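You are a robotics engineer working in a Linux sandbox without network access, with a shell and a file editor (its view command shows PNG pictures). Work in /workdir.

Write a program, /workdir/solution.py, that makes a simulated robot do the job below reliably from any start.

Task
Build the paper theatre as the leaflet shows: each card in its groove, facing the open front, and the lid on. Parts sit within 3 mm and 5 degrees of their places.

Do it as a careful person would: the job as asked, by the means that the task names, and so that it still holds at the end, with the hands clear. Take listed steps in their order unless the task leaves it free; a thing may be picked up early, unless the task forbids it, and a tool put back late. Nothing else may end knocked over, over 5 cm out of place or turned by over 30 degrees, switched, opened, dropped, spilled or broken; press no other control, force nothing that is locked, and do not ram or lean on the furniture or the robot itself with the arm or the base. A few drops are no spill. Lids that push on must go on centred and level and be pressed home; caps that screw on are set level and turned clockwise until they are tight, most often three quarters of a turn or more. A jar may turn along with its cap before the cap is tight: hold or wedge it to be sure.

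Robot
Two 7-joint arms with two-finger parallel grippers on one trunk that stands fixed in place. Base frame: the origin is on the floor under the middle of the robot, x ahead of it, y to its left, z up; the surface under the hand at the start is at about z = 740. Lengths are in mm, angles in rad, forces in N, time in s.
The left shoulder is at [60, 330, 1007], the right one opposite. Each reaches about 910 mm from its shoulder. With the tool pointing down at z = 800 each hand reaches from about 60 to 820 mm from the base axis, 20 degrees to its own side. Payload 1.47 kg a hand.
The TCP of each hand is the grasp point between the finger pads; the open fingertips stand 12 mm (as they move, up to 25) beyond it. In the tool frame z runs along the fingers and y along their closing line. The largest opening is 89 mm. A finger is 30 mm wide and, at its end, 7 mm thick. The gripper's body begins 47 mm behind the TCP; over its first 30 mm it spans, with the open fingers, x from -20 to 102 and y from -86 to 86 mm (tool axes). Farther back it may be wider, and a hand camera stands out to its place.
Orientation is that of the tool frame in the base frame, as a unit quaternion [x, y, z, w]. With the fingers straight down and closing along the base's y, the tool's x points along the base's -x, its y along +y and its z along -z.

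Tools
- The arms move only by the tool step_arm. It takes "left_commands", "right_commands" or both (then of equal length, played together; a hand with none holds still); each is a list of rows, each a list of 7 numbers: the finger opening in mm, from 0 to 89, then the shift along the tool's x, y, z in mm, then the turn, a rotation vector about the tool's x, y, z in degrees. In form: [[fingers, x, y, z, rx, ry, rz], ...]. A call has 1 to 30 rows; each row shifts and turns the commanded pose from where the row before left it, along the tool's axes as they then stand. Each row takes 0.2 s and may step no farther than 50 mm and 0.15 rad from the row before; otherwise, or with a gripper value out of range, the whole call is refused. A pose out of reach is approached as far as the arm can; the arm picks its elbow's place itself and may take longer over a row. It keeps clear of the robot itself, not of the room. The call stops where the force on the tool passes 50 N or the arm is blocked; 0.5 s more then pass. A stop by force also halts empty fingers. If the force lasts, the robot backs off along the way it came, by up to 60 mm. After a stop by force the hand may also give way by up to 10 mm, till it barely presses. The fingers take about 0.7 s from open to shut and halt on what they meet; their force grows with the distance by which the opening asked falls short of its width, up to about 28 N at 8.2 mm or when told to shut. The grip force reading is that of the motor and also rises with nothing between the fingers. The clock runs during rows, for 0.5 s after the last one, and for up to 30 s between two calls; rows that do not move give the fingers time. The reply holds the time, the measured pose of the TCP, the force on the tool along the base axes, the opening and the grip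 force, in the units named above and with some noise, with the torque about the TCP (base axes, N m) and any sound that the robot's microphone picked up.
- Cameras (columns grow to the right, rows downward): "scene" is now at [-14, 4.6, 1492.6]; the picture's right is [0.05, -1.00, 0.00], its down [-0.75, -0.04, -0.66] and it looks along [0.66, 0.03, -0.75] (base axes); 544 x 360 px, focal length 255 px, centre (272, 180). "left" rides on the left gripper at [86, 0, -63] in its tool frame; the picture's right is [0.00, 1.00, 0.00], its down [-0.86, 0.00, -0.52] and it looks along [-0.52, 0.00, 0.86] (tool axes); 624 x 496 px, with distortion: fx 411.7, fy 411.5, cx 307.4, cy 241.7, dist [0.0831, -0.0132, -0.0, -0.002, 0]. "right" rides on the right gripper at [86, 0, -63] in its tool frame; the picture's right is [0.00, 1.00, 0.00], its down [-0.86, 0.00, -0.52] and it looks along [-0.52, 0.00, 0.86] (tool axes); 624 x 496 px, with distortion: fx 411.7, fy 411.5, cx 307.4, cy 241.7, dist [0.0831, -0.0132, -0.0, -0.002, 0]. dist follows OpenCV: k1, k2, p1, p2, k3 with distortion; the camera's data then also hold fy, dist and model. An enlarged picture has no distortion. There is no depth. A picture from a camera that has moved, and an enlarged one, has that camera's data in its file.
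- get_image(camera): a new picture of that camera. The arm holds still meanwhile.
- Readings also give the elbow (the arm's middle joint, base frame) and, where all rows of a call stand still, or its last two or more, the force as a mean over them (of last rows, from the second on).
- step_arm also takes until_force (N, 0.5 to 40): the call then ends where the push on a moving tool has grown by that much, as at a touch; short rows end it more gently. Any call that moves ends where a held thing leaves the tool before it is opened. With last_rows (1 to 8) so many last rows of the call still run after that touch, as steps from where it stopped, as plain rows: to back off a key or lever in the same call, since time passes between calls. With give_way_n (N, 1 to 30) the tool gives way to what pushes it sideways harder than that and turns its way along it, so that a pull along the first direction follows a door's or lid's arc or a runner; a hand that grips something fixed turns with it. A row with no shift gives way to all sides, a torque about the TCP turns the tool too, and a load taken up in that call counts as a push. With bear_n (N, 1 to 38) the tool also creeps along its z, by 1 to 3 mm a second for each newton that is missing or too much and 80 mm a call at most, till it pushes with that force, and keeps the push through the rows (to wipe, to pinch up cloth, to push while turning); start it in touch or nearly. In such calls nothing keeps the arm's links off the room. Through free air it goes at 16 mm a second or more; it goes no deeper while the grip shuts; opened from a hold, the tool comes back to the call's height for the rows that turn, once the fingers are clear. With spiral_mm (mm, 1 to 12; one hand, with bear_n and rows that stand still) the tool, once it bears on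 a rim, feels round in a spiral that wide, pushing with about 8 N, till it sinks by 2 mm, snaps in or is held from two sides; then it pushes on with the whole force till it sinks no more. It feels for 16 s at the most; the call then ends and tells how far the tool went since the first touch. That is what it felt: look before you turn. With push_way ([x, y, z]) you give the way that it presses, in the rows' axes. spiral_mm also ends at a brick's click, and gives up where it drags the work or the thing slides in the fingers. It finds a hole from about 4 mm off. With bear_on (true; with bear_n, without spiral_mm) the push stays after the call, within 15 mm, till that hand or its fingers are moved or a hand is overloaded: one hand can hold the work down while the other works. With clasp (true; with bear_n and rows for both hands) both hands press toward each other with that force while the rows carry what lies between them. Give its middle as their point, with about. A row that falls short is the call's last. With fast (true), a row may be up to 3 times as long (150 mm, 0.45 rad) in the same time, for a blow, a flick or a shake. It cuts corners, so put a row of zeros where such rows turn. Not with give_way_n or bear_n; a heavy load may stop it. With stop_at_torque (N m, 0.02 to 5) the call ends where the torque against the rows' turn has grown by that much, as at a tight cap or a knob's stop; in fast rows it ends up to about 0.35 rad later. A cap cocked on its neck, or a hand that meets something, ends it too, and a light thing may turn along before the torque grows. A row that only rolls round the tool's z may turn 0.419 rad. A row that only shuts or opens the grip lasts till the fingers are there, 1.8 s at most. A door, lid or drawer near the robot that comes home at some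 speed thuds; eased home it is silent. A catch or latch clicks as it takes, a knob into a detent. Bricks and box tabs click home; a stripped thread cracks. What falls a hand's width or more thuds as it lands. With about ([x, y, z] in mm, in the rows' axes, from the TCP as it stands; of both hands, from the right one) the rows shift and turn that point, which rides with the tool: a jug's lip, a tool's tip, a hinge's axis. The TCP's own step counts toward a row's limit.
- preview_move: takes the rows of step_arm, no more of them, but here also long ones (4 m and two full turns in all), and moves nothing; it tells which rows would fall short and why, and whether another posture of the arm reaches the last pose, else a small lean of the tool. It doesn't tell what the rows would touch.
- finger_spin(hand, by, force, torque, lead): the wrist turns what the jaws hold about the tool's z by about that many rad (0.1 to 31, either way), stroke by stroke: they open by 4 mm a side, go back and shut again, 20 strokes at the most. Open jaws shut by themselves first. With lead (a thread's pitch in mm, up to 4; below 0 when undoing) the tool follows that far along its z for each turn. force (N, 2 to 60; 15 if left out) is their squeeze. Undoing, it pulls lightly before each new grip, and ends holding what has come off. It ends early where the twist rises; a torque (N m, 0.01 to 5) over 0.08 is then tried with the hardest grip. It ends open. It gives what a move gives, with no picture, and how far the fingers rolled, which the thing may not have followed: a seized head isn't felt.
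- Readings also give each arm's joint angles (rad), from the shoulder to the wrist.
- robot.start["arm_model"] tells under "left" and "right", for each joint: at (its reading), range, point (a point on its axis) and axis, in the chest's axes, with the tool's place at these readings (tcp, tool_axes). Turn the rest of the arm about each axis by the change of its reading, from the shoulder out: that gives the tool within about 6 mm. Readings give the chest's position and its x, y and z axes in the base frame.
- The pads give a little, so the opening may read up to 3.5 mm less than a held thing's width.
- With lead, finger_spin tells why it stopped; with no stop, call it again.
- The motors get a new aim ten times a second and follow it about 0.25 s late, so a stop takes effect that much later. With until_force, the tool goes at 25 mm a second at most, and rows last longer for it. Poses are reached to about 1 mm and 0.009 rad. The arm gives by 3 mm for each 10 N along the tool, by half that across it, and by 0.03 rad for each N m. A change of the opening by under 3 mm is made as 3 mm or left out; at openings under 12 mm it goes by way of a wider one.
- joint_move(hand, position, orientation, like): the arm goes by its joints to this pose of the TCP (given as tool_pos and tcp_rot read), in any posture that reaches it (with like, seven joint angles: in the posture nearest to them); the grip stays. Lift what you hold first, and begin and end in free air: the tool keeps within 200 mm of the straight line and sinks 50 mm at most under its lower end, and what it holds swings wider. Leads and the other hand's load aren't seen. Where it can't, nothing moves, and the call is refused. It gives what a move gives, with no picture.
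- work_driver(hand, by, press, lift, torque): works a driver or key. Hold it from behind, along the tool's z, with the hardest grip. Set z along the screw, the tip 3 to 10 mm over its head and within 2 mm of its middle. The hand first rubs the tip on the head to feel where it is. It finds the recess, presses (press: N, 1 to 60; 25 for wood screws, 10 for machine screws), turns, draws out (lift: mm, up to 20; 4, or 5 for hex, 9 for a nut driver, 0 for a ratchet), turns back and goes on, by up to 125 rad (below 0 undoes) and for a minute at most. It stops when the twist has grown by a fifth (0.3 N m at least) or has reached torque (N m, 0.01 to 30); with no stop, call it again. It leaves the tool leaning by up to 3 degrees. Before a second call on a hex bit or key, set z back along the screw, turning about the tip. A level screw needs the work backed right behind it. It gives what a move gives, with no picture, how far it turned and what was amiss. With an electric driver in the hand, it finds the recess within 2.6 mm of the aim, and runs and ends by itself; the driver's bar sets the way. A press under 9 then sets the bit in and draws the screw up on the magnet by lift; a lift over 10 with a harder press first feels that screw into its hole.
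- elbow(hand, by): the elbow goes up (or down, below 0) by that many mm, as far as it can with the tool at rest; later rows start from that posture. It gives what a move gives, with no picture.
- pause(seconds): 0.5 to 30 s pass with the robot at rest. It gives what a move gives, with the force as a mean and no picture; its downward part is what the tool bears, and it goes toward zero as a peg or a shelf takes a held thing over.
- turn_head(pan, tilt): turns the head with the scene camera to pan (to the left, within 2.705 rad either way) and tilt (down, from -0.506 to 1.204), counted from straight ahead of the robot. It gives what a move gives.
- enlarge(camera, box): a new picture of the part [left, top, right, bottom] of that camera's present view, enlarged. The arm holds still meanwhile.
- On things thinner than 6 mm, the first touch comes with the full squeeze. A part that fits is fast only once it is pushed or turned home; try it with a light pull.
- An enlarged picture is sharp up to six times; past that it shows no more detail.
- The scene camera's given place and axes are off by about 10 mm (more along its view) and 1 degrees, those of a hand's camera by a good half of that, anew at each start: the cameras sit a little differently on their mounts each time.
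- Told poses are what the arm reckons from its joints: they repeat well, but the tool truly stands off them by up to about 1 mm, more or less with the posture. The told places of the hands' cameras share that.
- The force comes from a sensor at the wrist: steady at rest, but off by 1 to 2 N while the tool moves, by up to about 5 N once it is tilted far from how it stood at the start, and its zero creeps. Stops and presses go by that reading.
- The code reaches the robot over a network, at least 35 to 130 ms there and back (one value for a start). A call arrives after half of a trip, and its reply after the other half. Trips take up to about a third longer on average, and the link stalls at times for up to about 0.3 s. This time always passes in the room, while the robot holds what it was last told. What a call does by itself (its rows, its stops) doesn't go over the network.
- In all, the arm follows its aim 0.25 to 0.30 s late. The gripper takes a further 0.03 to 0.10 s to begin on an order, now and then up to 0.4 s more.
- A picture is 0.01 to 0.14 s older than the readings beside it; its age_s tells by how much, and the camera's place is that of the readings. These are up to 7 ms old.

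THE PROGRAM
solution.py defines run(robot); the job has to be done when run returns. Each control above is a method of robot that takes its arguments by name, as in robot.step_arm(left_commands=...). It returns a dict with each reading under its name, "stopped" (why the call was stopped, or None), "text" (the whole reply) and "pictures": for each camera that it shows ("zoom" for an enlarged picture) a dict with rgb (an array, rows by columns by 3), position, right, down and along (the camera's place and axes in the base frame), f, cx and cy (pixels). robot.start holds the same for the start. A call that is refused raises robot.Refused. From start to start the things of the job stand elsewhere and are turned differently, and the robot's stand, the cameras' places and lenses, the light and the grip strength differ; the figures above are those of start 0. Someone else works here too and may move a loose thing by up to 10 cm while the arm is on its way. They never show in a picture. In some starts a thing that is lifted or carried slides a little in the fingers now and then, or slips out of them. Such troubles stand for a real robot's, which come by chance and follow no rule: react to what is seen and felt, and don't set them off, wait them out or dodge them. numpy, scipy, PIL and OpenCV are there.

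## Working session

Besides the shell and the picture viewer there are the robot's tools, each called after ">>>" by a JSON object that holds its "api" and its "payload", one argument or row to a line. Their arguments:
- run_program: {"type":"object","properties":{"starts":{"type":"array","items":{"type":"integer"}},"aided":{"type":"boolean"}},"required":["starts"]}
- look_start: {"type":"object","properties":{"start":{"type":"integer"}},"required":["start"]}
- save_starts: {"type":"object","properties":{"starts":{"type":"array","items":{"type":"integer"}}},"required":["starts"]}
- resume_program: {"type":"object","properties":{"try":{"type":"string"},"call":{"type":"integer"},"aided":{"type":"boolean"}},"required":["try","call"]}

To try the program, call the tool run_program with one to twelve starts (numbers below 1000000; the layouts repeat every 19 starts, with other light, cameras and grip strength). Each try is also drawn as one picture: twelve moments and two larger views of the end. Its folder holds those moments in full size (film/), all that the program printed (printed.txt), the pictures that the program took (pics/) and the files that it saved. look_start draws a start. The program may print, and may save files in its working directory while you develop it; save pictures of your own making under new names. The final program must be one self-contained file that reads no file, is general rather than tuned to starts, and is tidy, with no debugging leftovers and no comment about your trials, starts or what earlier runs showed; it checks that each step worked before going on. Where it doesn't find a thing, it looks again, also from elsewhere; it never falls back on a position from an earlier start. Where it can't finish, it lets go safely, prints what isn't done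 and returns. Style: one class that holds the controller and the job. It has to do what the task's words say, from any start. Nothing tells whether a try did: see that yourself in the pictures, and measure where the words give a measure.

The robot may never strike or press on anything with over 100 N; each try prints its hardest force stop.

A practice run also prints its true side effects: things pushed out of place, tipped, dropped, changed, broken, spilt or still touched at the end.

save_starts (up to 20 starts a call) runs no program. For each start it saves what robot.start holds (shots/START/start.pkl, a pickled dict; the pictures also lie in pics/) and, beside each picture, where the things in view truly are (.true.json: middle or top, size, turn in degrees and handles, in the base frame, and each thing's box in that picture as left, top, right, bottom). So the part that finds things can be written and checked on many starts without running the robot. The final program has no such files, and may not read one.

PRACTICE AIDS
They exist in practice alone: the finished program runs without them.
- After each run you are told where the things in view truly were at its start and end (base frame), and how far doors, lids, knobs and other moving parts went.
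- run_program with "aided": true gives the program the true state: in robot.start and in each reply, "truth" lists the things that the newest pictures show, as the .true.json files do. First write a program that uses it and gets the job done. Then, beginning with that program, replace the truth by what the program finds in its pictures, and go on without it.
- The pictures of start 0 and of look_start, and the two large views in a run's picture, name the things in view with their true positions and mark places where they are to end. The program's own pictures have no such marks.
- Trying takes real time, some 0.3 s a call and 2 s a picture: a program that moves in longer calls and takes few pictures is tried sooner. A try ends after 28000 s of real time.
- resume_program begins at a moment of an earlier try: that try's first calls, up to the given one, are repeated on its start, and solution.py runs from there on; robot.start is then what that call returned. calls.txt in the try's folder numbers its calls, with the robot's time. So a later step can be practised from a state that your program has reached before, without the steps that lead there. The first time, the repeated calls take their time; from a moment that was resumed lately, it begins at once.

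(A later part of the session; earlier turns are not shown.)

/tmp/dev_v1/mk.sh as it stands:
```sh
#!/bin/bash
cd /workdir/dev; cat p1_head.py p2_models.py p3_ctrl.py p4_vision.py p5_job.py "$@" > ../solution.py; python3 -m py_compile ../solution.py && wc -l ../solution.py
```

View /workdir/dev/m.png

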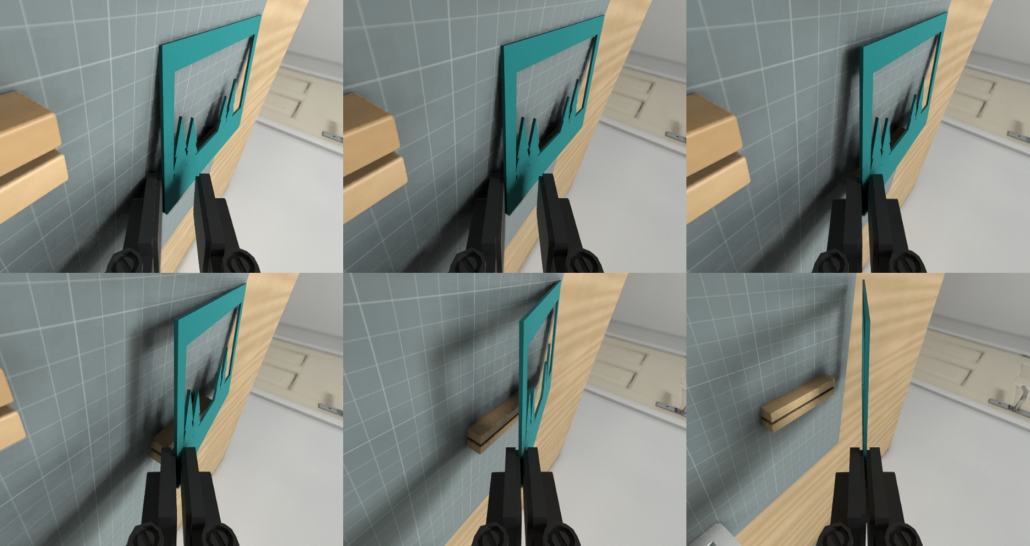

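```bash
cd /workdir/dev; wc -l p*.py; cat mk.sh; cat p1_head.py p2_models.py
```

```text
   69 p1_head.py
  337 p2_models.py
  151 p3_ctrl.py
  155 p4_vision.py
  333 p5_job.py
  248 p6_recover.py
   16 p7_main.py
   10 plot.py
 1319 total
#!/bin/bash
cd /workdir/dev; cat p1_head.py p2_models.py p3_ctrl.py p4_vision.py p5_job.py p6_recover.py p7_main.py "$@" > ../solution.py; python3 -m py_compile ../solution.py && wc -l ../solution.py
"""Builds the paper theatre: seven cards into their grooves, back to front, then the lid."""
from itertools import product

import cv2
import numpy as np
from scipy.spatial.transform import Rotation

SIDE = {"left": 1, "right": -1}
OTHER = {"left": "right", "right": "left"}
UP = np.array([0.0, 0.0, 1.0])
TABLE = 740.0
OPEN = 89.0


def frame(position=(0, 0, 0), turn=(0, 0, 0)):
    """A pose as a 4 x 4 matrix, from a position and a rotation vector in degrees."""
    pose = np.eye(4)
    pose[:3, :3] = Rotation.from_rotvec(np.radians(turn)).as_matrix()
    pose[:3, 3] = position
    return pose


def upright(position, yaw):
    return frame(position, (0, 0, yaw))


def pointing_down(position, yaw):
    return upright(position, yaw) @ frame(turn=(0, 180, 0))


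def turn_of(pose):
    return np.degrees(Rotation.from_matrix(pose[:3, :3]).as_rotvec())


def yaw_of(pose):
    return np.degrees(np.arctan2(-pose[0, 1], pose[1, 1]))


def wrap(angle):
    return (angle + 180.0) % 360.0 - 180.0


def levelled(pose, height=TABLE):
    return upright((*pose[:2, 3], height), yaw_of(pose))


def apart(first, second):
    """Distance in mm and angle in degrees between two poses."""
    gap = np.linalg.inv(first) @ second
    return np.array([np.linalg.norm(gap[:3, 3]), np.linalg.norm(turn_of(gap))])


def carry(pose, points):
    return np.asarray(points, float) @ pose[:3, :3].T + pose[:3, 3]


def shifted(pose, shift):
    return frame(shift) @ pose


def turned(pose, turn, about=None):
    """The pose turned by a rotation vector in base axes, about a point or its own origin."""
    about = pose[:3, 3] if about is None else np.asarray(about)
    return frame(about, turn) @ frame(-about) @ pose


inv = np.linalg.inv
norm = np.linalg.norm

# The kit, in mm. Every part's x runs along its width, y to its back and z up.
# The case's origin is under its middle, a card's in its middle, the lid's on its top face.
ORDER = ["sky", "mountain", "pine", "cottage", "orchard", "fence", "arch"]
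CASE_X, CASE_Y, CASE_Z = 68.6, 55.95, 102.7
WALL_X, WALL_Y, RIB_X, FLOOR = 60.85, 50.1, 56.15, 12.0
GROOVES = [42.0 - 15.0 * i for i in range(7)]
CARD = np.array([60.0, 0.75, 45.0])
LID_X, LID_Y, LID_PLATE, LID_HEIGHT, KNOB = 72.5, 59.7, 4.0, 12.0, 22.0
LID_PLAY = 0.8
PAPER_X, PAPER_Y = 66.5, 53.7
ROSES = [(-50, 31), (10, 42), (-21, -15), (-46, -27), (-6, -33), (23, -23), (22, -38),
         (44, -34), (51, -15)]
BOARD_X, BOARD_Y, BOARD, STAND = 140.0, 150.0, 6.0, 12.0
STANDS = {"big set": {"mountain": (70, -42), "pine": (-70, 39), "orchard": (-70, -116), "arch": (70, 116)},
          "small set": {"sky": (70, 114), "cottage": (75, 19), "fence": (-65, 64)}}
FINGERTIP, PINCH = 25.0, 20.0
TRAVEL = TABLE + 235.0

# The floor plan on which grasps and pushes are tried, and the robot's own body in it.
PLAN_LOW, PLAN_SIZE, CELL = np.array([-200.0, -800.0]), (650, 950), 2.0
BODY = [((-300, -485, 0), (185, 485, TABLE + 25)), ((-300, -480, 0), (10, 480, 1500)),
        ((0, 230, 0), (160, 430, 1100)), ((0, -430, 0), (160, -230, 1100))]

# What tells a card's top and front: a colour, places (x, z) that have it, places that lack it.
MARKS = {"sky": ("fence", [(26, 20), (29, 15), (-38, 22), (-24, 14), (45, 26)], [(-26, -20), (38, -22)]),
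         "mountain": ("mountain", [(-22, 1), (-18, 4), (-14, 7)], [(22, 4), (17, 6), (-30, 22), (25, 22)]),
         "pine": ("pine", [(-13, -14), (-13, -8), (45, -14), (45, -5)], [(13, -14), (-45, -12), (13, 26)]),
         "cottage": ("cottage", [(10, 1), (20, -7), (23, -11)], [(-10, 1), (-20, -6), (-23, -14), (0, 28)]),
         "orchard": ("orchard", [(-42, 3), (-34, 23), (-48, 17)], [(42, 3), (34, 20), (46, 17)]),
         "fence": ("fence", [(-20, -28), (-14, -28)], [(20, -28), (14, -28), (20, 28), (-14, 28)]),
         "arch": ("rose", [(-46, 31), (46, 31), (-36, 36), (36, 36)], [(-46, -31), (46, -31)])}

# Colours as (log red/green, log blue/green).
COLOURS = {"sky": (-0.31, 0.55), "mountain": (0.32, 0.55), "pine": (-0.85, -0.01),
           "cottage": (1.2, 0.23), "orchard": (-0.51, -0.45), "fence": (0.2, -1.07),
           "rose": (1.05, 0.2), "wood": (0.15, -0.27)}

# How far a pose may be off, in its own axes: three shifts in mm and three turns in degrees.
FIXED = np.full(6, 1e-3)
STANDING = np.array([15, 15, 0.4, 0.2, 0.2, 8])
ROUGH = np.array([15, 15, 8, 1.5, 1.5, 8])
LEANING = np.array([15, 15, 1, 2.5, 0.5, 8])
PINCHED = np.array([5, 1, 5, 1, 4, 1])
SLOTTED = np.array([0.05, 0.2, 5, 0.1, 1, 0.1])
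FALLEN = np.array([6, 6, 6, 6, 6, 6])
BY_KNOB = np.array([4, 4, 5, 4, 4, 5])
UNKNOWN_MOUNT = np.array([8, 8, 10, 0.8, 0.8, 0.8])
KNOWN_MOUNT = np.array([3, 3, 3, 0.3, 0.3, 0.3])


def line(start, end, count):
    return np.linspace(start, end, 2 * count + 1)[1::2]


def edge_model(edges, **rest):
    """Samples edges given as (start, end, samples, way to the side with more of the tone)."""
    points = np.vstack([line(a, b, count) for a, b, count, _ in edges])
    counts = [edge[2] for edge in edges]
    along = np.repeat([np.subtract(b, a) / norm(np.subtract(b, a)) for a, b, _, _ in edges], counts, 0)
    toward = np.repeat([np.zeros(3) if edge[3] is None else edge[3] for edge in edges], counts, 0)
    return {"points": points, "along": along, "toward": toward, "channels": np.eye(3), **rest}


def case_model():
    x, y, z = CASE_X, CASE_Y, CASE_Z
    edges = [((-x, y, z), (x, y, z), 14, None), ((-WALL_X, WALL_Y, z), (WALL_X, WALL_Y, z), 14, None),
             ((-x, y, 0), (x, y, 0), 10, None), ((-x, -y, 0), (x, -y, 0), 10, None),
             ((-RIB_X, -y, FLOOR), (RIB_X, -y, FLOOR), 8, None),
             ((-RIB_X, WALL_Y, FLOOR), (RIB_X, WALL_Y, FLOOR), 6, None)]
    boxes = [((-x, WALL_Y, 0), (x, y, z)), ((-x, -y, 0), (x, y, FLOOR))]
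    fine, rib_top, taper = [], z - 0.8, z - 6.0
    for s in (-1, 1):
        edges += [((s * x, -y, z), (s * x, y, z), 14, None), ((s * x, -y, 0), (s * x, y, 0), 10, None),
                  ((s * WALL_X, -y, z), (s * WALL_X, WALL_Y, z), 14, None),
                  ((s * x, -y, 0), (s * x, -y, z), 10, None), ((s * x, y, 0), (s * x, y, z), 10, None),
                  ((s * RIB_X, -y, FLOOR), (s * RIB_X, -y, taper), 8, None),
                  ((s * x, -y, z), (s * WALL_X, -y, z), 2, None)]
        boxes += [np.sort([(s * WALL_X, -y, 0), (s * x, y, z)], 0),
                  np.sort([(s * RIB_X, -y, 0), (s * x, y, taper)], 0)]
        for groove in GROOVES:
            for e in (-1, 1):
                slot, mouth = groove + 1.23 * e, groove + 3.26 * e
                edges.append(((s * RIB_X, slot, FLOOR), (s * RIB_X, slot, taper), 3, (0, e, 0)))
                fine.append(((s * RIB_X, mouth, rib_top), (s * WALL_X, mouth, rib_top), 1, (0, e, 0)))
            if groove != GROOVES[-1]:
                fine.append(((s * RIB_X, groove - 4, rib_top), (s * RIB_X, groove - 11, rib_top), 1, None))
    model = edge_model(edges + fine, boxes=boxes, tone="light", full=0.35)
    model["bold"] = np.abs(model["toward"]).sum(1) == 0
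    return model


def slab_model(half, middle, counts, outward, **rest):
    """A box that shows by its outline; outward is 1 where the tone lies outside it, else -1."""
    edges, faces = [], []
    for axis, count in enumerate(counts):
        along, first, second = np.roll(np.eye(3), -axis, 0)
        for a, b in ((-1, -1), (-1, 1), (1, -1), (1, 1)):
            out = a * first + b * second
            edges.append((middle + (out - along) * half, middle + (out + along) * half, count, out * outward))
            faces += [(a * first, b * second)] * count
    return edge_model(edges, faces=np.array(faces), **rest)


def rectangle(x, y, count):
    corners = [(-x, -y, 0), (x, -y, 0), (x, y, 0), (-x, y, 0)]
    return np.vstack([line(corners[i - 1], corners[i], count) for i in range(4)])


def board_model(stands):
    half = np.array([BOARD_X, BOARD_Y, BOARD / 2])
    middles = [np.array([x, y, BOARD + STAND / 2]) for x, y in stands.values()]
    boxes = [(UP * half - half, UP * half + half)] + [(m - (31, 9, STAND / 2), m + (31, 9, STAND / 2)) for m in middles]
    probes = [("wood", rectangle(BOARD_X + 12, BOARD_Y + 12, 10), 1.0),
              ("wood", rectangle(BOARD_X - 12, BOARD_Y - 12, 10), -1.0)]
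    return slab_model(half, UP * half, (24, 24, 1), 1, boxes=boxes, tone="wood", probes=probes, full=0.7)


def card_model(name, in_stand):
    bars = [line((-58, 0, 39), (58, 0, 39), 10)]
    around = [line((-58, 0, 53), (58, 0, 53), 10)]
    for s in (-1, 1):
        bars += [line((s * 56, 0, -44), (s * 56, 0, 36), 8), line((s * 36, 0, -41), (s * 58, 0, -41), 2)]
        around += [line((s * 67, 0, -40), (s * 67, 0, 45), 8), line((s * 36, 0, -53), (s * 58, 0, -53), 2)]
    window = np.vstack([line((-42, 0, z), (42, 0, z), 6) for z in (-15, 0, 15)])
    probes = [(name, np.vstack(bars), 1.0), (name, np.vstack(around), -0.7)]
    if name == "sky":
        probes = [(name, np.vstack(bars + [window]), 1.0), (name, np.vstack(around), -1.0)]
    if name == "arch":
        probes = [(name, np.vstack(bars), 1.3), (name, np.vstack(around), -0.65), (name, window, -0.65),
                  ("rose", np.array([(-46, 0, 32), (46, 0, 32)]), 0.4)]
    boxes = [(-CARD, CARD)]
    if in_stand:
        boxes.append(((-31, -9, -46), (31, 9, -33)))
        probes += [("wood", line((-28, -7, -35), (28, -7, -35), 6), 0.5),
                   ("wood", line((-28, -26, -45), (28, -26, -45), 6), -0.5)]
    return slab_model(CARD, 0, (14, 1, 12), -1, boxes=boxes, tone=name, probes=probes,
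                      full=0.9 if in_stand else 0.55)


def lid_model():
    edges = []
    for s in (-1, 1):
        edges += [((s * PAPER_X, -PAPER_Y, 0), (s * PAPER_X, PAPER_Y, 0), 24, (s, 0, 0)),
                  ((-PAPER_X, s * PAPER_Y, 0), (PAPER_X, s * PAPER_Y, 0), 28, (0, s, 0))]
    roses = np.c_[ROSES, np.zeros(len(ROSES))]
    bare = np.array([(-25, 35, 0), (-25, 15, 0), (30, 20, 0), (50, 35, 0), (50, 12, 0), (-52, 2, 0)])
    rim = np.vstack([line(a, b, 5) for a, b, _, _ in edges])
    probes = [("rose", roses, 1.0), ("rose", bare, -1.0),
              ("wood", rim * 1.05, 0.3), ("wood", rim * 0.93, -0.3)]
    boxes = [((-LID_X, -LID_Y, -LID_HEIGHT), (LID_X, LID_Y, 0)), ((-12, -12, 0), (12, 12, KNOB + 1))]
    return edge_model(edges, boxes=boxes, tone="warm", probes=probes, full=1.05,
                      channels=np.array([[1.0], [0.0], [-1.0]]))


def fingertip(opening):
    """How far the fingertips stand beyond the tool's point."""
    return FINGERTIP - 0.0021 * (opening - 15.0) ** 2


def gripper_boxes(opening):
    half, tip = opening / 2, fingertip(opening)
    boxes = [((-40, -45, -200), (40, 45, -47))]
    for s in (-1, 1):
        boxes += [np.sort([(-17, s * half, -50), (17, s * (half + 9), tip + 1)], 0),
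                  np.sort([(-17, s * half, -50), (17, s * (half + 18), tip - 14)], 0),
                  np.sort([(-19, s * half, -60), (19, s * (half + 30), tip - 40)], 0)]
    return boxes


def project(view, points):
    """Pixels of points given in the camera's frame."""
    depth = np.maximum(points[..., 2], 1.0)
    x, y = points[..., 0] / depth, points[..., 1] / depth
    k1, k2, p1, p2, k3 = view["dist"]
    r = np.minimum(x * x + y * y, 2.0)
    gain = 1 + r * (k1 + r * (k2 + r * k3))
    bent = [x * gain + 2 * p1 * x * y + p2 * (r + 2 * x * x), y * gain + p1 * (r + 2 * y * y) + 2 * p2 * x * y]
    return np.stack(bent, -1) * view["focal"] + view["centre"]


def sample(image, pixels):
    grid = pixels.reshape(len(pixels), -1, 2).astype(np.float32)
    values = cv2.remap(image, grid, None, cv2.INTER_LINEAR)
    return values.reshape(pixels.shape[:-1] + image.shape[2:])


def hidden(points, eye, boxes):
    """Which points the boxes hide from the eye."""
    rays = (eye - points)[:, None] + 1e-9
    boxes = np.asarray(boxes, float)
    low = (boxes[:, 0] + 0.25 - points[:, None]) / rays
    high = (boxes[:, 1] - 0.25 - points[:, None]) / rays
    enter, leave = np.minimum(low, high).max(2), np.maximum(low, high).min(2)
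    return ((enter < leave) & (leave > 0) & (enter < 1)).any(1)


def tone(view, name):
    """A picture of how much each pixel has of a colour or quality."""
    if name not in view["tones"]:
        image = view["image"]
        logs = np.log(image + 8)
        red, blue = logs[..., 0] - logs[..., 1], logs[..., 2] - logs[..., 1]
        if name == "light":
            result = logs[..., 1]
        elif name == "warm":
            result = (image[..., 0] - image[..., 2]) / 100
        elif name == "arch":
            bright = np.clip((logs[..., 1] - np.median(logs[..., 1]) + 0.6) / 0.9, 0, 1)
            result = bright * np.clip(2.4 - np.hypot(red, blue) / 0.11, 0, 1)
        elif name == "white":
            wooden = (tone(view, "wood") > 0.5) & (image[..., 1] > 70)
            off = [value - (np.median(value[wooden]) if wooden.any() else usual)
                   for value, usual in ((red, 0.14), (blue, -0.23), (logs[..., 1], 5.0))]
            result = np.clip(2.5 - np.hypot((off[0] + 0.125) / 0.022, (off[1] - 0.2) / 0.04), 0, 1) * (off[2] > -0.6)
            result[image.min(2) > 230] = 1
        else:
            size = norm(COLOURS[name])
            a, b = np.array(COLOURS[name]) / size
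            depth, off = (red * a + blue * b) / size, red * b - blue * a
            result = np.clip(depth / 0.3 - 1.2, 0, 1) * np.exp(-(off / 0.24) ** 4)
        view["tones"][name] = result.astype(np.float32)
    return view["tones"][name]


def edge_field(view, blur):
    """Strength and doubled direction of the edges between wooden surfaces and their ground."""
    light = tone(view, "light")
    dx, dy = (cv2.Sobel(light, cv2.CV_32F, *order) / 8 for order in ((1, 0), (0, 1)))
    power = cv2.GaussianBlur(dx * dx + dy * dy, (0, 0), 1.0) + 0.015 ** 2
    field = np.dstack([dx * dx - dy * dy, 2 * dx * dy]) / power[..., None]
    wooden = cv2.dilate(cv2.GaussianBlur(tone(view, "wood"), (0, 0), 1.5), np.ones((5, 5)))
    return cv2.GaussianBlur(field * wooden[..., None], (0, 0), blur) * blur ** 0.5


def find_edges(view, model, pixels, normals, polarity, reach):
    """Offset along each normal to the likeliest edge within reach, and that edge's weight."""
    steps = np.arange(-reach - 2, reach + 2.01, 0.5)
    tangents = normals[:, ::-1] * (1, -1)
    grid = (pixels[:, None, None] + steps[:, None, None] * normals[:, None, None]
            + np.linspace(-2.5, 2.5, 5)[:, None] * tangents[:, None, None])
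    profile = sample(view["image"], grid).mean(2) @ model["channels"]
    slope = norm(profile[:, 2:] - profile[:, :-2], axis=2)[:, 1:-1]
    shade = sample(tone(view, model["tone"]), grid).mean(2)
    agrees = ((shade[:, 4:] - shade[:, :-4]) * polarity[:, None] > 0.02) | (polarity == 0)[:, None]
    steps, middle = steps[3:-3], slope[:, 1:-1]
    peak = (middle >= slope[:, :-2]) & (middle > slope[:, 2:]) & agrees[:, 1:-1] & (middle > 2)
    score = peak * np.minimum(middle, 10 + 0.15 * middle) * np.exp(-1.5 * (steps / reach) ** 2)
    rows, best = np.arange(len(pixels)), score.argmax(1)
    before, top, after = (slope[rows, best + i] for i in range(3))
    offset = steps[best] + 0.25 * (before - after) / np.minimum(before - 2 * top + after, -1e-6)
    found = score.max(1) > 0
    return np.where(found, offset, 0.0), found * np.minimum(top / 8, 1)



def colour_distance(view, name):
    """Each pixel's distance from a card's colour, in radians; below zero inside that colour."""
    mask = (tone(view, "white" if name == "arch" else name) > 0.45).astype(np.uint8)
    mask = cv2.morphologyEx(mask, cv2.MORPH_OPEN, np.ones((3, 3)))
    outside, inside = (cv2.distanceTransform(part, cv2.DIST_L2, 5) for part in (1 - mask, mask))
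    return np.clip(outside - inside, -200, 200) / view["focal"][0]


def fit_outline(field, low, step, seeds):
    """Card poses whose outlines lie where a distance on a grid is zero, the best first."""
    random = np.random.default_rng(0)
    outline = np.vstack([rectangle(CARD[0], CARD[2], 9), rectangle(CARD[0] + 7, CARD[2] + 7, 4)])[:, [0, 2, 1]]

    def cost(places, turns):
        cells = (places[..., None, :] + outline @ turns.swapaxes(-1, -2) - low) / step
        cells = np.clip(cells + 0.5, 0, np.array(field.shape) - 1).astype(int)
        gaps = field[cells[..., 0], cells[..., 1], cells[..., 2]]
        return np.abs(gaps[..., :36]).mean(-1) + np.clip(4 - gaps[..., 36:], 0, 8).mean(-1)

    turns = Rotation.random(4000, random_state=1).as_matrix()
    places = seeds[random.integers(len(seeds), size=4000)] - turns[:, :, 0] * random.uniform(-60, 60, (4000, 1))
    places -= turns[:, :, 2] * CARD[2]
    for reach, count in zip(np.geomspace(16, 1, 36), np.geomspace(600, 30, 36).astype(int)):
        chosen = np.argsort(cost(places, turns))[:count]
        noise = random.normal(size=(count, 24, 6)) * random.uniform(0, reach, (count, 24, 1))
        noise[:, 0] = 0
        swings = Rotation.from_rotvec(noise[..., 3:].reshape(-1, 3) / 50).as_matrix().reshape(count, 24, 3, 3)
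        places, turns = places[chosen, None] + noise[..., :3], swings @ turns[chosen, None]
        best = np.arange(count), cost(places, turns).argmin(1)
        places, turns = places[best], turns[best]
    poses = np.tile(np.eye(4), (len(places), 1, 1))
    poses[:, :3, :3], poses[:, :3, 3] = turns, places
    return poses[np.argsort(cost(places, turns))]


def hand_outline(opening):
    """Points on the hand's surface, with the layer of the relief that each is tried against."""
    half, tip = opening / 2, fingertip(opening)
    knuckle = 51 + 0.55 * opening - 0.0017 * opening ** 2
    finger = [(half, tip), (half + 3.3, tip), (half + 6.5, tip), (half + 13.5, tip - 8.5),
              (half, tip - 20), (half + 13.5, tip - 25), (half + 17, tip - 44)]
    fine = [(x, s * y, z) for x in np.linspace(-15, 15, 6) for s in (-1, 1) for y, z in finger]
    coarse = [(0, s * y, z) for s in (-1, 1)
              for y, z in np.linspace((half + 20, tip - 50), (knuckle - 5, tip - 64 - opening / 8), 3)]
    coarse += [(0, s * (knuckle - 8), -68) for s in (-1, 1)]
    coarse += [(x, y, z) for y in np.linspace(-44, 44, 6) for z, xs in ((-50, (-16, 2, 20)), (-95, (-28, 28))) for x in xs]
    coarse += [(x, y, z) for y in (-9, 9) for x, z in ((-50, -84), (46, -105), (64, -85), (82, -66), (100, -76))]
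    coarse += [(45 * x, 45 * y, z) for x, y in ((1, 0), (0, 1), (-1, 0), (0, -1)) for z in (-130, -180, -230, -280)]
    return np.array(fine + coarse, np.float32), np.repeat([0, 1], [len(fine), len(coarse)])


def relief_of(solids):
    """Heights over the floor plan, as a fine and a coarse layer, of solids given as (pose, boxes)."""
    heights = np.zeros(PLAN_SIZE, np.float32)
    blocks = [carry(pose, list(product(*np.transpose(box)))) for pose, boxes in solids for box in boxes]
    for corners in sorted(blocks, key=lambda corners: corners[:, 2].max()):
        cells = np.round((corners[:, 1::-1] - PLAN_LOW[::-1]) * 16 / CELL).astype(np.int32)
        cv2.fillConvexPoly(heights, cv2.convexHull(cells), float(corners[:, 2].max()), shift=4)
    return np.array([cv2.dilate(heights, cv2.getStructuringElement(cv2.MORPH_ELLIPSE, (size, size))) + lift
                     for size, lift in ((3, 0), (13, 8))])


def height_at(relief, points, layers=0):
    cells = np.clip((points[..., :2] - PLAN_LOW) / CELL + 0.5, 0, np.array(PLAN_SIZE) - 1).astype(int)
    return relief[layers, cells[..., 0], cells[..., 1]]


def headroom(relief, poses, points, layers=0):
    """How far the lowest of some points, carried by each of the poses, stays over the relief."""
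    points = points @ poses[..., :3, :3].swapaxes(-1, -2) + poses[..., None, :3, 3]
    return (points[..., 2] - height_at(relief, points, layers)).min(-1)


def card_edge(edge):
    """The middle of a card's top (0) or further edges, with x along the edge and z outward."""
    return frame(turn=(0, 90 * edge, 0)) @ frame((0, 0, CARD[0 if edge % 2 else 2]))


def edge_hold(edge, flip, offset=0.0, skew=0.0, bend=0.0, depth=PINCH, aside=0.0):
    """The tool on a card's edge: skewed within the card's plane, bent out of it, tips at a depth."""
    return (card_edge(edge) @ frame((offset, 0, 0), (0, skew, 0)) @ frame(turn=(-bend, 0, 0))
            @ pointing_down((0, aside, FINGERTIP - depth), flip))
```

```bash
cd /workdir/dev; cat p3_ctrl.py p4_vision.py
```

```text
class Theatre:
    def __init__(self, robot):
        self.robot = robot
        self.state = robot.start
        self.opening = {hand: OPEN for hand in SIDE}
        self.aim = {hand: self.tool(hand) for hand in SIDE}
        self.arm = {hand: self.measure_arm(hand) for hand in SIDE}
        self.mount = {camera: np.eye(4) for camera in ("scene", *SIDE)}
        self.models = {"case": case_model(), "lid": lid_model()}
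        for name in ORDER:
            self.models[name] = card_model(name, in_stand=False)
            self.models["standing " + name] = card_model(name, in_stand=True)
        for board, stands in STANDS.items():
            self.models[board] = board_model(stands)
        self.overview, self.tiles = None, []
        self.place = {}
        self.waiting = list(ORDER)
        self.table = upright((BODY[0][1][0], 0, TABLE), 0)

    # ------------------------------------------------------------------ arms

    def measure_arm(self, hand):
        """Shoulder, greatest stretch, and the wrist's place behind and beside the tool."""
        model = self.robot.start["arm_model"][hand]
        points, axis = np.array(model["point"]), np.array(model["axis"][6])
        wrist = points[5] - model["tcp"]
        return {"shoulder": points[1] + self.robot.start["chest position"],
                "stretch": norm(points[3] - points[1]) + norm(points[4] - points[3]),
                "behind": abs(wrist @ axis), "beside": norm(np.cross(wrist, axis))}

    def tool(self, hand):
        pose = frame(self.state[hand + "_tool_pos"])
        pose[:3, :3] = Rotation.from_quat(self.state[hand + "_tcp_rot"]).as_matrix()
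        return pose

    def spare_reach(self, hand, pose):
        arm, axis = self.arm[hand], pose[..., :3, 2]
        line = pose[..., :3, 3] - arm["behind"] * axis - arm["shoulder"]
        across = norm(np.cross(line, axis), axis=-1) - arm["beside"]
        return arm["stretch"] - 13.0 - np.hypot((line * axis).sum(-1), across)

    def can_reach(self, hand, poses):
        """Which poses are neither too far off nor too near the shoulder, and within the roll's range."""
        line = poses[..., :3, 3] - self.arm[hand]["shoulder"]
        wrist = (line - self.arm[hand]["behind"] * poses[..., :3, 2])[..., :2]
        facing = (poses[..., :2, 0] * wrist).sum(-1) / norm(wrist, axis=-1)
        return ((self.spare_reach(hand, poses) > 0) & (facing > -0.94)
                & (np.minimum(norm(wrist, axis=-1), norm(line[..., :2], axis=-1)) > 235))

    def way_is_open(self, hand, *poses):
        """Asks the robot whether the arm would get through the poses."""
        rows = [[float(value) for value in row] for row in self.rows(hand, poses, 200.0, 30.0)]
        try:
            return "fall short" not in self.robot.preview_move(**{hand + "_commands": rows})["text"]
        except self.robot.Refused:
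            return False

    def leaned(self, hand, pose, outward=None, about=None):
        """The pose with the wrist leaned toward the shoulder just as far as reach asks."""
        if outward is None:
            outward = pose[:3, 3] - self.arm[hand]["shoulder"]
        axis = np.cross(outward, UP)
        for lean in np.arange(0.0, 45.0, 0.5):
            trial = turned(pose, axis / norm(axis) * lean, about)
            if self.spare_reach(hand, trial) >= 0:
                return trial
        raise RuntimeError(f"a place is out of the {hand} arm's reach")

    def split(self, hand, pose):
        """Position, tilt, yaw and wrist roll; the yaw is counted on through the roll's range."""
        axis = np.cross(-UP, pose[:3, 2])
        tilt = axis / max(norm(axis), 1e-9) * np.degrees(np.arccos(np.clip(-pose[2, 2], -1, 1)))
        line = pose[:3, 3] - self.arm[hand]["shoulder"]
        bearing = np.degrees(np.arctan2(line[1], line[0]))
        roll = wrap(yaw_of(turned(pose, -tilt)) - bearing - 180.0)
        return np.r_[pose[:3, 3], tilt, bearing + 180.0 + roll], roll

    def rows(self, hand, poses, step, turn=8.0):
        """Rows of step_arm that lead through the poses."""
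        last = self.aim[hand]
        start, roll = self.split(hand, last)
        joint = SIDE[hand] * np.degrees(self.state[hand + "_joint angles"][6])
        start[6] += 360.0 * round((joint - roll) / 360.0)
        rows = []
        for pose in poses:
            end = self.split(hand, pose)[0]
            if abs(wrap(end[6] - start[6])) < 20:
                end[6] = start[6] + wrap(end[6] - start[6])
            way = end - start
            count = int(np.ceil(max(norm(way[:3]) / step, (norm(way[3:6]) + abs(way[6])) / turn, 1)))
            for i in range(1, count + 1):
                at = start + way * i / count
                here = turned(pointing_down(at[:3], at[6]), at[3:6])
                change = inv(last) @ here
                rows.append([self.opening[hand], *change[:3, 3], *turn_of(change)])
                last = here
            start = end
        return rows

    def play(self, hand, rows, **options):
        for first in range(0, len(rows), 30):
            part = [[float(value) for value in row] for row in rows[first:first + 30]]
            self.state = self.robot.step_arm(**{hand + "_commands": part}, **options)
            if self.state["stopped"]:
                return False
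        return True

    def still(self, hand, count=2):
        return [[self.opening[hand], 0, 0, 0, 0, 0, 0]] * count

    def track(self, hand, aim):
        """Notes the commanded pose, which lies within the arm's resolution of the measured one."""
        tool = self.tool(hand)
        self.aim[hand] = shifted(turned(tool, np.clip(turn_of(aim @ inv(tool)), -0.33, 0.33)),
                                 np.clip(aim[:3, 3] - tool[:3, 3], -0.65, 0.65))

    def move(self, hand, *poses, step=40.0, until=None):
        """Goes through the poses; False where a touch or a loss ended the move early."""
        options = {"until_force": until} if until else {}
        arrived = self.play(hand, self.rows(hand, poses, step) + self.still(hand), **options)
        if not arrived:
            self.rest()
        self.track(hand, poses[-1])
        if arrived and (apart(poses[-1], self.tool(hand)) > (8, 3)).any():
            raise RuntimeError(f"the {hand} arm fell short of its aim")
        return arrived

    def rest(self, seconds=0.5):
        self.state = self.robot.pause(seconds=seconds)

    def grip(self, hand, opening):
        self.opening[hand] = opening
        self.play(hand, self.still(hand, 4))
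        return self.state[hand + "_finger_gap"]

    def parking(self, hand):
        return pointing_down((540, 500 * SIDE[hand], TABLE + 290), 90 * SIDE[hand])

    def unfold(self, hand):
        """From any posture to the parking place, with the elbow up and the wrist mid-range."""
        pose = self.parking(hand)
        try:
            self.state = self.robot.joint_move(
                hand=hand, position=pose[:3, 3].tolist(),
                orientation=Rotation.from_matrix(pose[:3, :3]).as_quat().tolist(),
                like=[-0.25, 0.15, -0.1, 1.75, 0.0, 1.25, -1.9])
        except self.robot.Refused:
            pass
        self.track(hand, pose)
        self.move(hand, pose)

    # --------------------------------------------------------------- cameras

    def view(self, camera, picture):
        told = frame(picture["position"])
        axes = np.column_stack([picture[axis] for axis in ("right", "down", "along")])
        told[:3, :3] = Rotation.from_matrix(axes).as_matrix()
        return {"camera": camera, "told": told, "tones": {},
                "image": cv2.GaussianBlur(picture["rgb"].astype(np.float32), (0, 0), 0.7),
                "focal": np.array([picture["f"], picture.get("fy", picture["f"])]),
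                "centre": np.array([picture["cx"], picture["cy"]]) - 0.5,
                "dist": picture.get("dist", np.zeros(5)),
                "grippers": [(self.tool(hand), gripper_boxes(self.state[hand + "_finger_gap"]))
                             for hand in SIDE]}

    def look(self, camera):
        return self.view(camera, self.robot.get_image(camera=camera)["pictures"][camera])

    def eye(self, view):
        return view["told"] @ self.mount[view["camera"]]

    def zoom(self, point, width):
        """The scene camera's enlarged view of a field that wide around a point."""
        local = carry(inv(self.eye(self.overview)), point)
        size = np.array(self.overview["image"].shape[1::-1])
        half = size / size[0] * min(width / 2 * self.overview["focal"][0] / local[2], size[0] / 2)
        middle = np.clip(project(self.overview, local), half, size - half)
        box = [int(round(value)) for value in (*(middle - half), *(middle + half))]
        return self.view("scene", self.robot.enlarge(camera="scene", box=box)["pictures"]["zoom"])

    def unhidden(self, view, eye, points, things):
        """Which points are not hidden by the things or by the grippers."""
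        solids = [(at, self.models[thing]["boxes"]) for thing, at in things] + view["grippers"]
        return ~np.any([hidden(carry(inv(at), points), carry(inv(at), eye[:3, 3]), boxes)
                        for at, boxes in solids], 0)

    def scan(self, view, name, guess, span, step, turns, axes, screens):
        """Scores shifts along two axes and turns about the third; the best place for each turn."""
        model, seen = self.models[name], inv(self.eye(view))
        blur = max(0.45 * step * view["focal"][0] / norm(carry(seen, guess[:3, 3])), 1.0)
        line_up = np.arange(-span, span + 0.01, step)
        shifts = np.stack(np.meshgrid(line_up, line_up), -1).reshape(-1, 2) @ axes[:, :2].T
        moved = (shifts @ seen[:3, :3].T).astype(np.float32)[:, None]
        probes = model.get("probes")
        maps = ([cv2.GaussianBlur(tone(view, colour), (0, 0), blur) for colour, _, _ in probes]
                if probes else edge_field(view, blur))
        results = []
        for turn in turns:
            pose = turned(guess, axes[:, 2] * turn)
            local = seen @ pose
            if probes:
                score = sum(weight * sample(image, project(view, carry(local, points) + moved)).mean(1)
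                            for image, (_, points, weight) in zip(maps, probes))
            else:
                shown = self.unhidden(view, self.eye(view), carry(pose, model["points"]), [(name, pose), *screens])
                chosen = np.flatnonzero(shown & (model["bold"] | (blur < 2.5)))[::2]
                if len(chosen) < 8:
                    continue
                points = carry(local, model["points"][chosen])
                way = project(view, points + model["along"][chosen] @ local[:3, :3].T) - project(view, points)
                angle = 2 * np.arctan2(way[:, 1], way[:, 0])
                wanted = -np.column_stack([np.cos(angle), np.sin(angle)])
                score = (sample(maps, project(view, points + moved)) * wanted).sum(2).mean(1)
            results.append((score.max(), shifted(pose, shifts[score.argmax()])))
        return sorted(results, key=lambda result: -result[0])

    def locate(self, view, name, guess, span, swing, spread, lifts=(0,), axes=np.eye(3), screens=()):
        """Looks for a part within span mm and swing degrees of a guess.

        Gives how sure the find is, from 0 to 1, and the pose that fits the picture best.
        """
        step = 8.0 if span > 60 else 4.0
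        turns = np.linspace(-swing, swing, 2 * int(np.ceil(swing / (7.5 if swing > 30 else 5.0))) + 1)
        found = self.scan(view, name, guess, 0, 2.0, [0], axes, screens)
        for lift in lifts:
            picked = []
            for _, pose in self.scan(view, name, shifted(guess, axes[:, 2] * lift), span, step, turns, axes, screens):
                if len(picked) < 3 and all((apart(other, pose) > (15, 16)).any() for other in picked):
                    picked.append(pose)
                    found += self.scan(view, name, pose, step + 2, 2.0, range(-6, 7, 2), axes, screens)[:1]
        top = max([0] + [score for score, _ in found])
        best = 0.0, guess
        for score, pose in found:
            if score > 0.65 * top:
                (pose,), (share,), _ = self.fit([view], [(name, pose, spread)], screens=screens)
                sure = share * min(score / self.models[name]["full"], 1.0)
                best = max(best, (sure, pose), key=lambda result: result[0])
        return best

    def match(self, view, eye, name, pose, things, reach):
        """Pairs the part's edge samples that should be in sight with edges in the picture."""
        model, local = self.models[name], inv(eye) @ pose
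        points = model["points"]
        pixels = project(view, carry(local, points))
        shown = ((pixels > reach + 4) & (pixels < np.array(view["image"].shape[1::-1]) - reach - 5)).all(1)
        shown &= self.unhidden(view, eye, carry(pose, points), things)
        if "faces" in model:
            facing = np.einsum("nfk,nk->nf", model["faces"], inv(local)[:3, 3] - points) > 0
            shown &= facing[:, 0] != facing[:, 1]
        if not shown.any():
            return None
        points, pixels = points[shown], pixels[shown]
        normals = (project(view, carry(local, points + model["along"][shown])) - pixels)[:, ::-1] * (-1, 1)
        normals /= norm(normals, axis=1, keepdims=True) + 1e-9
        toward = project(view, carry(local, points + model["toward"][shown])) - pixels
        offset, weight = find_edges(view, model, pixels, normals, np.sign((toward * normals).sum(1)), reach)
        return points, pixels + offset[:, None] * normals, normals, weight

    def fit(self, views, parts, loose=None, reaches=(8, 5, 3, 2), screens=()):
        """Fits parts, given as (name, pose, spread), and the cameras' mounts to the views' edges.

        Gives the poses, the share of each part's edges that were found, and the mounts.
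        Screens are further (name, pose) that only hide things; loose is the mounts' spread.
        """
        cameras = sorted({view["camera"] for view in views})
        origins = [pose for _, pose, _ in parts] + [self.mount[camera] for camera in cameras]
        spread = np.concatenate([spread for _, _, spread in parts]
                                + [(loose or {}).get(camera, FIXED) for camera in cameras])
        change = np.zeros(len(spread))

        def placed(values):
            return [origin @ frame(v[:3], v[3:]) for origin, v in zip(origins, values.reshape(-1, 6))]

        def eye_of(view, poses):
            return view["told"] @ poses[len(parts) + cameras.index(view["camera"])]

        def misses(values):
            poses = placed(values)
            return np.concatenate([
                ((project(view, carry(inv(eye_of(view, poses)) @ poses[i], points)) - pixels) * normals).sum(1)
                for view, i, (points, pixels, normals, _) in pairs])

        for reach in reaches:
            poses = placed(change)
            things = [(part[0], pose) for part, pose in zip(parts, poses)] + list(screens)
            pairs = [(view, i, self.match(view, eye_of(view, poses), part[0], poses[i], things, reach))
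                     for view in views for i, part in enumerate(parts)]
            pairs = [pair for pair in pairs if pair[2] is not None]
            if not pairs:
                return origins[:len(parts)], [0.0] * len(parts), self.mount
            strength = np.concatenate([pair[2][3] for pair in pairs])
            miss = misses(change)
            slopes = np.column_stack([(misses(change + nudge) - miss) / 0.01
                                      for nudge in np.eye(len(change)) * 0.01])
            step = np.zeros(len(change))
            for scale in (0.5 * reach, 0.35 * reach, 0.25 * reach, 0.25 * reach):
                weight = strength / (1 + ((miss + slopes @ step) / scale) ** 2) ** 2 / 0.5
                step = -np.linalg.solve(slopes.T @ (slopes * weight[:, None]) + np.diag(spread ** -2.0),
                                        slopes.T @ (miss * weight) + change / spread ** 2)
            change += step
        good = (np.abs(misses(change)) < 1.2) & (strength > 0)
        owner = np.concatenate([np.full(len(pair[2][3]), pair[1]) for pair in pairs])
        shares = [good[owner == i].sum() / max((owner == i).sum(), 20) for i in range(len(parts))]
        poses = placed(change)
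        return poses[:len(parts)], shares, {**self.mount, **dict(zip(cameras, poses[len(parts):]))}
```

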